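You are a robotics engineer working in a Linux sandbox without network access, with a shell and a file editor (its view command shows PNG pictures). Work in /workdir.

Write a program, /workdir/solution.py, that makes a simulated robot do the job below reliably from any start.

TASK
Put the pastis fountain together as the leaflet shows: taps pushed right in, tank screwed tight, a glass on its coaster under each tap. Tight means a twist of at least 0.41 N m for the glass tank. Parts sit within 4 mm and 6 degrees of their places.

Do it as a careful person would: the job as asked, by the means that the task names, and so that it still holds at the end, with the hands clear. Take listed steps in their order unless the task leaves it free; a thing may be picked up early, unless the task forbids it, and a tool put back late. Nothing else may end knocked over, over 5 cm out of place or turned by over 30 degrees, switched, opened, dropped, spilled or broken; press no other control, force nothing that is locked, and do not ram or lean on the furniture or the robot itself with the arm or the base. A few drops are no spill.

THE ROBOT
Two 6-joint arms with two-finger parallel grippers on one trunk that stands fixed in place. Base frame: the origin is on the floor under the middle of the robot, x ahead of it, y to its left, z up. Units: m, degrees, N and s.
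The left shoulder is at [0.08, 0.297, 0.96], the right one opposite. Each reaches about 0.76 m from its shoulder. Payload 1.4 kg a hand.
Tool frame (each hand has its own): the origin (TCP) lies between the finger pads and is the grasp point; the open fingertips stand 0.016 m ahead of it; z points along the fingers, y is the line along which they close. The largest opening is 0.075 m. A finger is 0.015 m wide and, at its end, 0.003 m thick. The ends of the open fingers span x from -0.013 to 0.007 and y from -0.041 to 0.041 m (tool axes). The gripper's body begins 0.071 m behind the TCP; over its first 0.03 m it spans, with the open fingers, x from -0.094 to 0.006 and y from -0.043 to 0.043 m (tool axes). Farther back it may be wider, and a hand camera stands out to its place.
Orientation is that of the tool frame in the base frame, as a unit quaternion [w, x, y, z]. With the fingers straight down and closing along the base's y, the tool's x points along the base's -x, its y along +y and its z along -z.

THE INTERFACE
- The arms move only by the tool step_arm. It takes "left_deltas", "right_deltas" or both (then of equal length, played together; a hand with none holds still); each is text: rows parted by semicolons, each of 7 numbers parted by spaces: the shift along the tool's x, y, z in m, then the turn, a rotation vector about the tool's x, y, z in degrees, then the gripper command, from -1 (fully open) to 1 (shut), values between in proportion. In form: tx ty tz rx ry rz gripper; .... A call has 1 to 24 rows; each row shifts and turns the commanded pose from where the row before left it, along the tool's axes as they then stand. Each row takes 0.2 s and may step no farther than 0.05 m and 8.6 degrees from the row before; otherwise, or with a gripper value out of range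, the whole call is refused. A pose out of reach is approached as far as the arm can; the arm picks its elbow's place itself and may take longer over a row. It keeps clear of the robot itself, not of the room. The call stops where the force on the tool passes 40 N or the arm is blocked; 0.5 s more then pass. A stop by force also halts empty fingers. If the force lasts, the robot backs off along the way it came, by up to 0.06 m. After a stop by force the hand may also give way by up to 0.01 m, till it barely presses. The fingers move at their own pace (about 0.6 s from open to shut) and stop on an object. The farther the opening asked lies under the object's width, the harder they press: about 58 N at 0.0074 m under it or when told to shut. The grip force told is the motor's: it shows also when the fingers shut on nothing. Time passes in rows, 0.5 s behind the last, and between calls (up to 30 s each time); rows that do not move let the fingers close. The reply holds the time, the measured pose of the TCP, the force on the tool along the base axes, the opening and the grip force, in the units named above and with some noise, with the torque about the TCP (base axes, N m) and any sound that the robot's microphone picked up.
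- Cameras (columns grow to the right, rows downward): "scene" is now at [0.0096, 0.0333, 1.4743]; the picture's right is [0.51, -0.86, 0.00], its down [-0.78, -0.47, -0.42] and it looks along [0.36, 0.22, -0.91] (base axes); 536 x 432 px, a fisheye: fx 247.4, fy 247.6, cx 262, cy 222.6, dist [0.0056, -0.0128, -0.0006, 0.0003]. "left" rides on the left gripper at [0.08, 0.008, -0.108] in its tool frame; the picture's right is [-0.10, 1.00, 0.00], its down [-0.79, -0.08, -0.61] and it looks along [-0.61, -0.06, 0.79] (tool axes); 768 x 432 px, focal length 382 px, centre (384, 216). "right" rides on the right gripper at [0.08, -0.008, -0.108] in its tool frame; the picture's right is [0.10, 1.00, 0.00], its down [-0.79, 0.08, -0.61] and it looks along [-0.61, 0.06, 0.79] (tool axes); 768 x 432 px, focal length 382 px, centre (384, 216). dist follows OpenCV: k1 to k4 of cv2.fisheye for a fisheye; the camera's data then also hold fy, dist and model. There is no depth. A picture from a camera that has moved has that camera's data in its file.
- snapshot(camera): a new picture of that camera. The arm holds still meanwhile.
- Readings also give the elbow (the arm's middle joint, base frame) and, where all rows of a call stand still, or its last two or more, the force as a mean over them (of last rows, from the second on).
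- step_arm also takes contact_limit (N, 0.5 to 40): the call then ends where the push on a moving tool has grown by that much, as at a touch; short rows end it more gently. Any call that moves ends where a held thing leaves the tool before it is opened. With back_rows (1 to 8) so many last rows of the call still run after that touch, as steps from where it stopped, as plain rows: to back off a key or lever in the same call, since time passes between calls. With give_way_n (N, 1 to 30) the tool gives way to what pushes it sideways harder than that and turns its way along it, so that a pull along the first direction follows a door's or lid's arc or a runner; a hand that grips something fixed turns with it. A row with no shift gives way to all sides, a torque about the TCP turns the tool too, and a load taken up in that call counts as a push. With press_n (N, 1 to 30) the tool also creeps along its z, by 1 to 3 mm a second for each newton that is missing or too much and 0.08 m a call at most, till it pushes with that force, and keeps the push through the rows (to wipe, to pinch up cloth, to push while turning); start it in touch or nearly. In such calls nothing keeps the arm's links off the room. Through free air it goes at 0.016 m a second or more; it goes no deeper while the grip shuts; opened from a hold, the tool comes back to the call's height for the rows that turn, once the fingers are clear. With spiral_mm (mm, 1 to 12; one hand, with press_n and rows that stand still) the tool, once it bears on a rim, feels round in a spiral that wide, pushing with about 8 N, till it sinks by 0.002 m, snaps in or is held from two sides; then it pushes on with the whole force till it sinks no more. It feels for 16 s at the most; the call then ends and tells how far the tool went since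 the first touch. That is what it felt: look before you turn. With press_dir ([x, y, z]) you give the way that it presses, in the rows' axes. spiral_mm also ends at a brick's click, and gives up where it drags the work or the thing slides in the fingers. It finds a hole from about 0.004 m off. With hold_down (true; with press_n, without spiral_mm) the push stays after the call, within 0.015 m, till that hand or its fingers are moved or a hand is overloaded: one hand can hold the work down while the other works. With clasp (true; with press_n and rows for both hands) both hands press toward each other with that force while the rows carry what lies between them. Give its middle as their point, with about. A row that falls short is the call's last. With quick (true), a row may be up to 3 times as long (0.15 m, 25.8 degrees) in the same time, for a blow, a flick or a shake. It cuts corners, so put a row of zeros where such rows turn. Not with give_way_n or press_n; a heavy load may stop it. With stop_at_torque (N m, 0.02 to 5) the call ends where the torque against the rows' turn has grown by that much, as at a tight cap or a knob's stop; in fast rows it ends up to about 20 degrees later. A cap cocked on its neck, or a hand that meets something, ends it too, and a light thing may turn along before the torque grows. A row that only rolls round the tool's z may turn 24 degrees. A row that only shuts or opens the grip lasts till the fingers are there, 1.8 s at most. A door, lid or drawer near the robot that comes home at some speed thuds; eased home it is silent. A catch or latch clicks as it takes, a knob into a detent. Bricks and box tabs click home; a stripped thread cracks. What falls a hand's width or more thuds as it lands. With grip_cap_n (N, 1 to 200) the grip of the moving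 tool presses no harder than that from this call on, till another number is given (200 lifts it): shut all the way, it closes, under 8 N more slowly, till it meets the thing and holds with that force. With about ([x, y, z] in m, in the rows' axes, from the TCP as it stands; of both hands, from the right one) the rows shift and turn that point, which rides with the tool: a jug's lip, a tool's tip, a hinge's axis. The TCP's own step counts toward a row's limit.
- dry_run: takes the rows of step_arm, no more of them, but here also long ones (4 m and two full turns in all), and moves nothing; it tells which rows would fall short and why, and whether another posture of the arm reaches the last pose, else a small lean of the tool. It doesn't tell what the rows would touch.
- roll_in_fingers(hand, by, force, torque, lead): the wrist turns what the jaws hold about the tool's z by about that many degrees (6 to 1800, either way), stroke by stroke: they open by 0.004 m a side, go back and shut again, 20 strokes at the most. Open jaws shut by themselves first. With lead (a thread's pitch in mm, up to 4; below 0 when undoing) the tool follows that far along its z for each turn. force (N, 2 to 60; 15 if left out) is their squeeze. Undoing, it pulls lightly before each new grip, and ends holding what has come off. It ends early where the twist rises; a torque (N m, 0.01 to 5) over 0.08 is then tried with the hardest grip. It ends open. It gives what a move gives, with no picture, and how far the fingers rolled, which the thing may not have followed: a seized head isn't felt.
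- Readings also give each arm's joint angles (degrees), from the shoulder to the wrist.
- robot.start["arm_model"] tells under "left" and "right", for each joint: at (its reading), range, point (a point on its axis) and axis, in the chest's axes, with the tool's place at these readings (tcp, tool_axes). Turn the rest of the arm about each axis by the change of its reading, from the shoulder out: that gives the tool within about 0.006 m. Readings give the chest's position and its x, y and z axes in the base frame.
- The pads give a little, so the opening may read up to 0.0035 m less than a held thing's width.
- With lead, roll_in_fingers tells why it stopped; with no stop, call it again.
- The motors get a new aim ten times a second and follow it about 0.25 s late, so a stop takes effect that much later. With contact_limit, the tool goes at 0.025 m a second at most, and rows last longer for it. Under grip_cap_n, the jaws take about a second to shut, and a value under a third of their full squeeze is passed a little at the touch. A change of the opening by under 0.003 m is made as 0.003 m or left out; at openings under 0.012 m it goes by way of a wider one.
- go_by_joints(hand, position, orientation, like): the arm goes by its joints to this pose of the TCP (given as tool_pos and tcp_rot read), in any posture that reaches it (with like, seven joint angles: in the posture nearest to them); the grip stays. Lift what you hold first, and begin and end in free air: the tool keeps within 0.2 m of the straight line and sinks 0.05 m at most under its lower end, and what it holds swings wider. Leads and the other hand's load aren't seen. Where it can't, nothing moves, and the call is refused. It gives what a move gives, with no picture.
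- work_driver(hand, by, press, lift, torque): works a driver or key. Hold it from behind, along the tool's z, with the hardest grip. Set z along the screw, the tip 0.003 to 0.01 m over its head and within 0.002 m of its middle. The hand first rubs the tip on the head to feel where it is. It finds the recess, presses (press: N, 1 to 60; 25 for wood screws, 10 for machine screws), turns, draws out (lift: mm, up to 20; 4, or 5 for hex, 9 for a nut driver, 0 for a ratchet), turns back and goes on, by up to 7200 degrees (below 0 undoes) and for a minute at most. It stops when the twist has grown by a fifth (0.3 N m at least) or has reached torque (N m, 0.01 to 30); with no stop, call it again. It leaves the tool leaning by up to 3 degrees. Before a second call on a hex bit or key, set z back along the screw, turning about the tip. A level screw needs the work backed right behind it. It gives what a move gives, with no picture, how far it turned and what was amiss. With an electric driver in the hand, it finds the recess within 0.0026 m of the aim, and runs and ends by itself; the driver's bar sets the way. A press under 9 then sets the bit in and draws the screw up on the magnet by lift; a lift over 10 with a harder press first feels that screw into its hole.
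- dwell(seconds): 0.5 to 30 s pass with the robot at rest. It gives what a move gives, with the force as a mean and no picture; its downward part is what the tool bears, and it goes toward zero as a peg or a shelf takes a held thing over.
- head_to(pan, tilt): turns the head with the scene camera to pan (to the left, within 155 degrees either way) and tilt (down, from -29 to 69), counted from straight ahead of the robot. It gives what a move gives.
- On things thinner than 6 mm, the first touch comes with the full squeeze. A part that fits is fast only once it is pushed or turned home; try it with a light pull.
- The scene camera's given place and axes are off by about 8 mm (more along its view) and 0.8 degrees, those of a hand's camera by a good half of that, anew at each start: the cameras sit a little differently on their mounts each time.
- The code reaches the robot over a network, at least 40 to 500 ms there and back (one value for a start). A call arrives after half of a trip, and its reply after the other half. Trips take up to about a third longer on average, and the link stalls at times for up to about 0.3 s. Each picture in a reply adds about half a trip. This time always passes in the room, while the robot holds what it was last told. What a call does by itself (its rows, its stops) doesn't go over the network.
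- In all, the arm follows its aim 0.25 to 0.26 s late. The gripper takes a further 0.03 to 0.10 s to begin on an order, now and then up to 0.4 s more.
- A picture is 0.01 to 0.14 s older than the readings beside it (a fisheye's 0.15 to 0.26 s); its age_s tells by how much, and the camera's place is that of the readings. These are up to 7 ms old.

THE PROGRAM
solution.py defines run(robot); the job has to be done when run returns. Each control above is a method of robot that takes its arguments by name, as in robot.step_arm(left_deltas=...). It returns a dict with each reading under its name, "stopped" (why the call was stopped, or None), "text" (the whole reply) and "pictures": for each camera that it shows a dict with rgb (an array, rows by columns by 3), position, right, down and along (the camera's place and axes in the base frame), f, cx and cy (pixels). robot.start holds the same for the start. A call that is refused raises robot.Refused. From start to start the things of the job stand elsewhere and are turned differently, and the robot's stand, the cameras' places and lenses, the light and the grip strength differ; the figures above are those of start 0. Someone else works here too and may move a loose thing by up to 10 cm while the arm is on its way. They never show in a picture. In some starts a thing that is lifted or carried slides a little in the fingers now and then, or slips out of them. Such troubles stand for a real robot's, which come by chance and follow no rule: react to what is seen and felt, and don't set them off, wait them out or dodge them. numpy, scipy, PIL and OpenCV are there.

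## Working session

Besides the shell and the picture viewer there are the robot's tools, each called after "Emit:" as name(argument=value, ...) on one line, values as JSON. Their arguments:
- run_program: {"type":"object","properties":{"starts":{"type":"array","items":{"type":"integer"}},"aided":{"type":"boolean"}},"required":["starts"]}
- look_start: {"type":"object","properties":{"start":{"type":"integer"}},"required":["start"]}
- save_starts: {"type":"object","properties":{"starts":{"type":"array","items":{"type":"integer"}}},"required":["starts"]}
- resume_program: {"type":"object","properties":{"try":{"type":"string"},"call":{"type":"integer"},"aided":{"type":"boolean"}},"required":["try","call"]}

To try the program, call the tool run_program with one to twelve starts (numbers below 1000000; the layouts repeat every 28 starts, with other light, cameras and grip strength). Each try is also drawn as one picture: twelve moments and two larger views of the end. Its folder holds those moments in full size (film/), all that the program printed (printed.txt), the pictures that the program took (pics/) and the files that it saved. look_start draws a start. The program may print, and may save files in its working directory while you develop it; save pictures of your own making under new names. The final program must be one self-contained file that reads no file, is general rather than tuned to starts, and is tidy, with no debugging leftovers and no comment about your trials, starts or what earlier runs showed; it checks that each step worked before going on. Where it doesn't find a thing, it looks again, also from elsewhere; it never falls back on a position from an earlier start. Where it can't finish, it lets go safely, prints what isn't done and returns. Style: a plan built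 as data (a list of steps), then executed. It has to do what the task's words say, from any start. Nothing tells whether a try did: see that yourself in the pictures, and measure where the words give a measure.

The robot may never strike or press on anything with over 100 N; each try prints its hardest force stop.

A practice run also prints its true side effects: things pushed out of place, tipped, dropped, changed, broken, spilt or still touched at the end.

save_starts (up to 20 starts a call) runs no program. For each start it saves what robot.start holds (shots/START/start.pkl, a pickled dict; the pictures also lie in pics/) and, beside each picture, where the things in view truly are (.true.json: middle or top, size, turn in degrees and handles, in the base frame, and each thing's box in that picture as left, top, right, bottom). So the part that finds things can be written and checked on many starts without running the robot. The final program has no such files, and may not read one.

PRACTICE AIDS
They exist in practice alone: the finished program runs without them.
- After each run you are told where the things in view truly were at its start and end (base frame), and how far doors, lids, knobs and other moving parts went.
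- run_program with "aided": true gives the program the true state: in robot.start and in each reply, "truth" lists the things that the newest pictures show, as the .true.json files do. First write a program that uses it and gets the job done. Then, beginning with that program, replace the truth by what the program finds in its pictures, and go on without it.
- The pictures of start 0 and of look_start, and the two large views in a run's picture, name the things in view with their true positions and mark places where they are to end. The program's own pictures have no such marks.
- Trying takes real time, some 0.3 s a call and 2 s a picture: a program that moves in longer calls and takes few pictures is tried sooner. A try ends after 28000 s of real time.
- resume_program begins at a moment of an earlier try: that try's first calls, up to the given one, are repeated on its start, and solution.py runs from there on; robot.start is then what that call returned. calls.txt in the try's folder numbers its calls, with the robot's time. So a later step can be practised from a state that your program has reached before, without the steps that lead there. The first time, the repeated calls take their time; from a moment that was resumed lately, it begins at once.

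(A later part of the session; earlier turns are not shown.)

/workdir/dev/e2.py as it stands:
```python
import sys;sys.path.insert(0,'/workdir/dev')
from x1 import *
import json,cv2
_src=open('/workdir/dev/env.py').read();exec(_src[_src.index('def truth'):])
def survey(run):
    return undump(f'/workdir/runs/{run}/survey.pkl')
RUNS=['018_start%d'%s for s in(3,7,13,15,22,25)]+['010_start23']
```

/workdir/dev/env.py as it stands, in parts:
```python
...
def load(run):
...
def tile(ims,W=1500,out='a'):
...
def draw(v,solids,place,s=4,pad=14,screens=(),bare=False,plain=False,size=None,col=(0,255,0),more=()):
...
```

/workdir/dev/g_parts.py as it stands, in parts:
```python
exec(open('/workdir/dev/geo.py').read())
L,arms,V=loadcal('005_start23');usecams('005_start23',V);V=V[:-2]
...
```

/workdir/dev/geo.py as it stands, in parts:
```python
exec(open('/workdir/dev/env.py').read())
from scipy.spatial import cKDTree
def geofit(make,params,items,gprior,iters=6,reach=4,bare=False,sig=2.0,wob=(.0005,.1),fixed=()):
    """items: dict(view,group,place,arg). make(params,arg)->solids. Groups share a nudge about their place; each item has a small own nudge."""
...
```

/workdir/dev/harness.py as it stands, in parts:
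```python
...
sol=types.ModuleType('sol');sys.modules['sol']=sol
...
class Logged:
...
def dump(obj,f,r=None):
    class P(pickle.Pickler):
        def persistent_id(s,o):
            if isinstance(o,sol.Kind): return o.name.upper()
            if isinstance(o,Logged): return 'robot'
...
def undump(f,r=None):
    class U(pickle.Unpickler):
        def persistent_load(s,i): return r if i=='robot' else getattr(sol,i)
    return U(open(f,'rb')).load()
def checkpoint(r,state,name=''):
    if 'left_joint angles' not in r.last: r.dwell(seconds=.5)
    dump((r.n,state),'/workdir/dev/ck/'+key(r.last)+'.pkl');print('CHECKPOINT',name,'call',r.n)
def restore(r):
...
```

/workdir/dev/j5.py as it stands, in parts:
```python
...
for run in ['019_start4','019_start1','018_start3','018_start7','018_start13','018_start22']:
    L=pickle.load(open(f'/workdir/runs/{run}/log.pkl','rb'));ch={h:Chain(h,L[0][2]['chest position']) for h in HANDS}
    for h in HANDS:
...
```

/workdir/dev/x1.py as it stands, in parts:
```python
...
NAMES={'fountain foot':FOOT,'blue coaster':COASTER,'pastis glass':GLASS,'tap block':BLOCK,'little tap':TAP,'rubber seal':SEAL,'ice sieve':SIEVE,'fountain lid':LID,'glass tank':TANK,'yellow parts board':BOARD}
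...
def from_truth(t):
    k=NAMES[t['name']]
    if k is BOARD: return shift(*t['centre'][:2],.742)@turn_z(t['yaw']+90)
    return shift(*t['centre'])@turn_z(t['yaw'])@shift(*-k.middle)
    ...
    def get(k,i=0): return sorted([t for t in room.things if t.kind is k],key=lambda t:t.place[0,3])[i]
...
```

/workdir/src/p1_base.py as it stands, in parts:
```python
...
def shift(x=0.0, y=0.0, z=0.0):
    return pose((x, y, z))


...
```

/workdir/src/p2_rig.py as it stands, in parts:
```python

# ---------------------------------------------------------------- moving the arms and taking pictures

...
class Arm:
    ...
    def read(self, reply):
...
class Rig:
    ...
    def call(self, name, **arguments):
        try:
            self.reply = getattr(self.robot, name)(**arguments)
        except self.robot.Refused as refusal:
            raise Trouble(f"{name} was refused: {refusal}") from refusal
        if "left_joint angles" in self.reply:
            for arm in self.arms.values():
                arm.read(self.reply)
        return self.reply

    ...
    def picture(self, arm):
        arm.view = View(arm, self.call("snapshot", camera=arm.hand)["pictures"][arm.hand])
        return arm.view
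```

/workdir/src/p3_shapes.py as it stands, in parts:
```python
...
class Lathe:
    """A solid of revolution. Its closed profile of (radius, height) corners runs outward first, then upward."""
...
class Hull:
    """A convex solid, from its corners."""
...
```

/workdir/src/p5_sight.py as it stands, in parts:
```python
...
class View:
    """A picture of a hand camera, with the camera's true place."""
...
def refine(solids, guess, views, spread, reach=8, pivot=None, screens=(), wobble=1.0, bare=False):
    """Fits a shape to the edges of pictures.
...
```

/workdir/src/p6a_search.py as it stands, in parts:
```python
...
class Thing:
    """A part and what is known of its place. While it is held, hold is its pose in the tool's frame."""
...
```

View /workdir/dev/a.png

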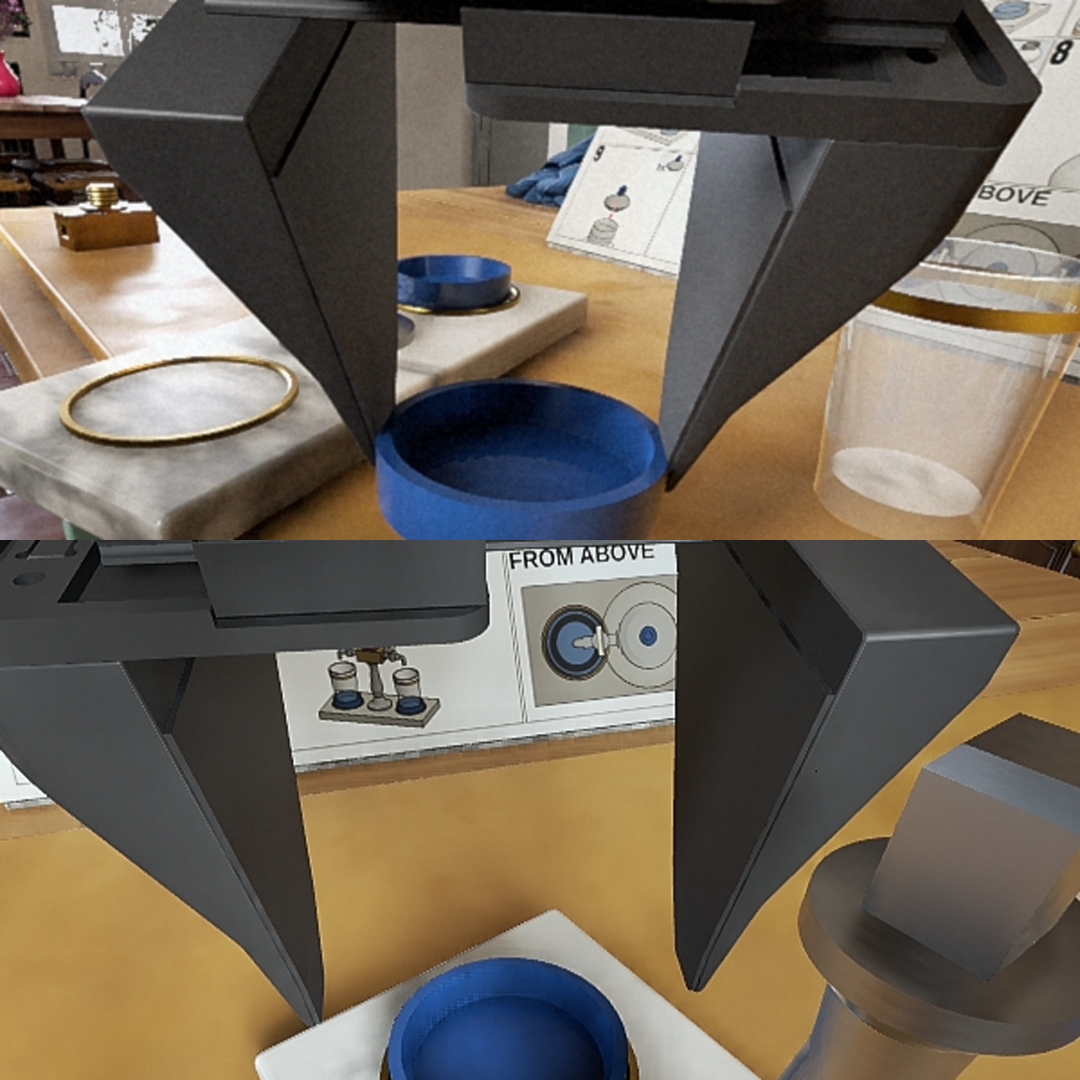

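```bash
cd /workdir/dev; cat > vw.py <<'E'
from e2 import *
_g=open('/workdir/dev/geo.py').read();exec(_g[_g.index('from scipy'):])
def views_of(run,ckrun=None):
    """Views (with .index = my call number, .truth) of all snapshots of a run, calibrated by its survey checkpoint."""
    L=pickle.load(open(f'/workdir/runs/{run}/log.pkl','rb'));st=None;base=0
    for i,(n,k,r) in enumerate(L):
        f='/workdir/dev/ck/'+key(r)+'.pkl'
        if 'left_joint angles' in r and os.path.exists(f): base,st=undump(f);base-=i;break
    rig=st[0];files=sorted(glob.glob(f'/workdir/runs/{run}/pics/*_left.png')+glob.glob(f'/workdir/runs/{run}/pics/*_right.png'),key=lambda f:int(os.path.basename(f).split('_')[0]))
    snaps=[i for i,l in enumerate(L) if l[0]=='snapshot'];files=files[-len(snaps):];V=[]
    for a in rig.arms.values(): a.load=None
    for i,(n,k,r) in enumerate(L):
        if 'left_joint angles' in r:
            for a in rig.arms.values(): a.read(r)
        if n=='snapshot':
            f=files[snaps.index(i)];assert k['camera'] in f
            v=View(rig.arms[k['camera']],{**r['pictures'][k['camera']],'rgb':cv2.imread(f)[...,::-1]});v.index=i+base;v.truth=[t for t in r.get('truth') or [] if t['name'] in NAMES];V.append(v)
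    return V
class D(dict): __getattr__=dict.__getitem__
def true_things(v): return [Thing(NAMES[t['name']],from_truth(t)) for t in v.truth if NAMES[t['name']] is not BOARD]
E
cat > g2.py <<'E'
from vw import *
def foot(p,a):
    p=D(p);s=p.s;c=p.c;A=np.radians(np.arange(-60,241,30))
    rings=[Lathe([(p.rr+p.rt*np.cos(a),p.rz+p.rt*np.sin(a)) for a in A],shift(x*p.rx/1000)) for x in(1,-1)]
    return [box((-p.l,p.l),(-p.w,p.w),(p.b,p.h)),Lathe([(0,p.h),(p.r0,p.h),(p.r0,p.z0),(p.r1,28),(p.r2,p.z2),(0,p.z2)]),Lathe([(0,p.z2-1.3),(p.r2-.3,p.z2-1.3),(p.r3,p.z3),(p.r35,85),(p.r4,p.z4),(0,p.z4)]),Lathe([(0,p.z4-1),(p.r4-.4,p.z4-1),(p.r5,p.z5),(p.r5,p.z6),(0,p.z6)]),
      Hull([(x*h,y*h,z) for z,h in((p.z6-1,s),(p.t-p.cz,s),(p.t,s-c)) for x in(1,-1) for y in(1,-1)])]+rings
p=dict(l=117.8,w=51.7,b=.5,h=17,rx=72,rr=33,rt=1.3,rz=18,r0=26.8,z0=19.5,r1=14.9,r2=7.7,z2=39.3,r3=12.8,z3=56.8,r35=8.7,r4=6.6,z4=111,r5=12.8,z5=117.6,z6=122,s=6,c=1.7,cz=2.4,t=139)
items=[]
for run in('019_start4','019_start1'):
    for v in views_of(run):
        T=true_things(v);F=[t for t in T if t.kind is FOOT]
        if not F or np.linalg.norm(v.eye-F[0].middle)>.30 or v.index>220: continue
        scr=[s for t in T if t.kind is not FOOT for s in t.solids]
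        f=refine(foot(p,0),F[0].place,[v],[.004]*3+[1]*3,20,screens=scr)
        if f.points>150 and f.support>.4: items.append(dict(view=v,group=len(items),place=f.place,screens=scr))
print(len(items))
p,g=geofit(foot,p,items[::1],np.array([.002]*3+[.5]*3),iters=7,reach=5,sig=1.2,wob=(.0001,.02),fixed=['t','z6','rx'])
items.sort(key=lambda I:np.linalg.norm(I['view'].eye-I['fit'][:3,3]))
tile([draw(I['view'],I['solids'],I['fit'],size=660,screens=I['screens']) for I in items[:24:6]],1340)
E
time python3 g2.py
```

```text
Traceback (most recent call last):
  File "/workdir/dev/g2.py", line 10, in <module>
    for v in views_of(run):
             ~~~~~~~~^^^^^
  File "/workdir/dev/vw.py", line 8, in views_of
    if 'left_joint angles' in r and os.path.exists(f): base,st=undump(f);base-=i;break
                                                               ~~~~~~^^^
  File "/workdir/dev/harness.py", line 30, in undump
    return U(open(f,'rb')).load()
           ~~~~~~~~~~~~~~~~~~~~^^
  File "/workdir/dev/harness.py", line 29, in persistent_load
    def persistent_load(s,i): return r if i=='robot' else getattr(sol,i)
                                                          ~~~~~~~^^^^^^^
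AttributeError: module 'sol' has no attribute 'HOLDER'

real	0m0.922s
user	0m0.904s
sys	0m0.151s
```

```bash
cd /workdir/dev; python3 - <<'E'
s=open('harness.py').read()
s=s.replace("if isinstance(o,sol.Kind): return o.name.upper()","if isinstance(o,sol.Kind) and o.mass: return o.name.upper()")
s=s.replace("""        def persistent_load(s,i): return r if i=='robot' else getattr(sol,i)""","""        def persistent_load(s,i): return r if i=='robot' else getattr(sol,i,None) or next(old)[0]
    old=iter(sol.FITTINGS)""")
open('harness.py','w').write(s)
E
time python3 g2.py
```

```text
51
rms 0.45 support 0.58
l=117.0, w=51.6, b=0.4, h=17.4, rr=32.3, rt=0.7, rz=19.3, r0=26.3, z0=21.5, r1=15.1, r2=8.0, z2=39.7, r3=12.9, z3=57.4, r35=8.9, r4=6.0, z4=110.1, r5=13.0, z5=117.9, s=6.0, c=1.5, cz=2.3
  unsure: 
real	1m42.759s
user	2m19.398s
sys	0m0.523s
```

View /workdir/dev/a.png

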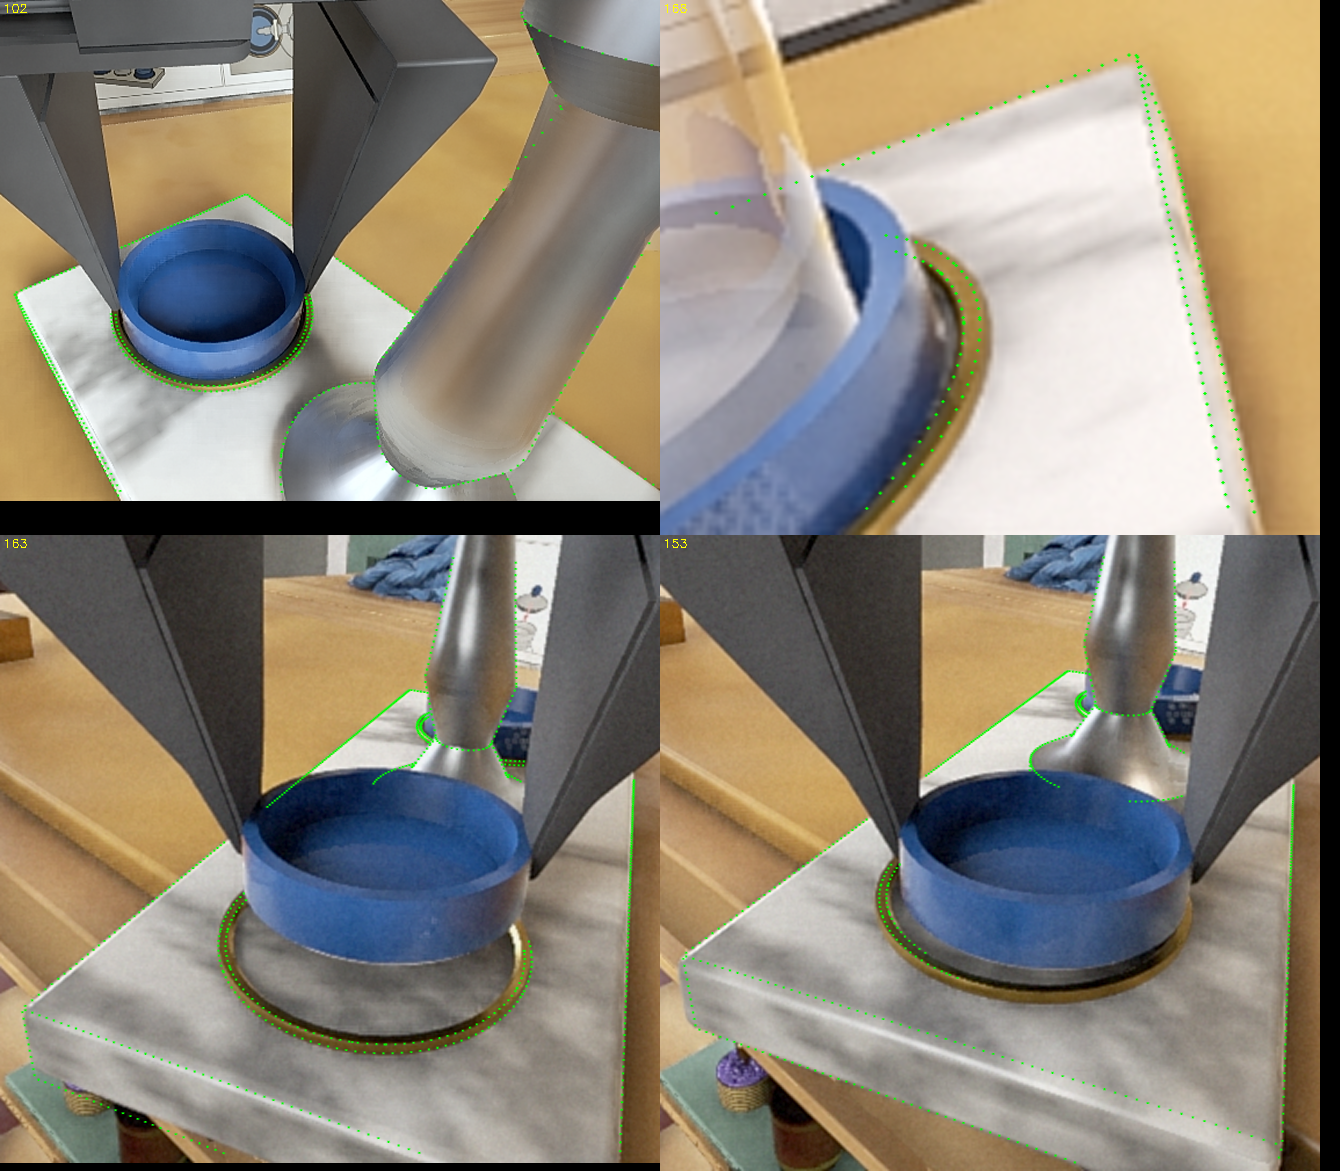

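```bash
cd /workdir/dev; python3 - <<'E'
s=open('g2.py').read()
s=s.replace("p=dict(l=117.8,w=51.7,b=.5,h=17,rx=72,rr=33,rt=1.3,rz=18,r0=26.8,z0=19.5,r1=14.9,r2=7.7,z2=39.3,r3=12.8,z3=56.8,r35=8.7,r4=6.6,z4=111,r5=12.8,z5=117.6,z6=122,s=6,c=1.7,cz=2.4,t=139)",
"p=dict(l=117.4,w=51.6,b=1.5,h=17.4,rx=72,rr=33,rt=1.5,rz=18.6,r0=26.3,z0=21.5,r1=15.1,r2=8,z2=39.7,r3=12.9,z3=57.4,r35=8.9,r4=6.,z4=110.1,r5=13,z5=117.9,z6=122,s=6,c=1.5,cz=2.3,t=139)")
s=s.replace("fixed=['t','z6','rx']","fixed=[k for k in p if k not in('l','w','b','h','rr','rz','rt')]").replace("reach=5","reach=3").replace("items[:24:6]","[items[i] for i in(1,12,18,30)]")
open('g2.py','w').write(s)
E
time python3 g2.py
```

```text
55
rms 0.44 support 0.60
l=117.2, w=51.7, b=2.3, h=16.9, rr=32.0, rt=1.1, rz=18.5
  unsure: 
real	0m36.726s
user	1m3.420s
sys	0m0.248s
```

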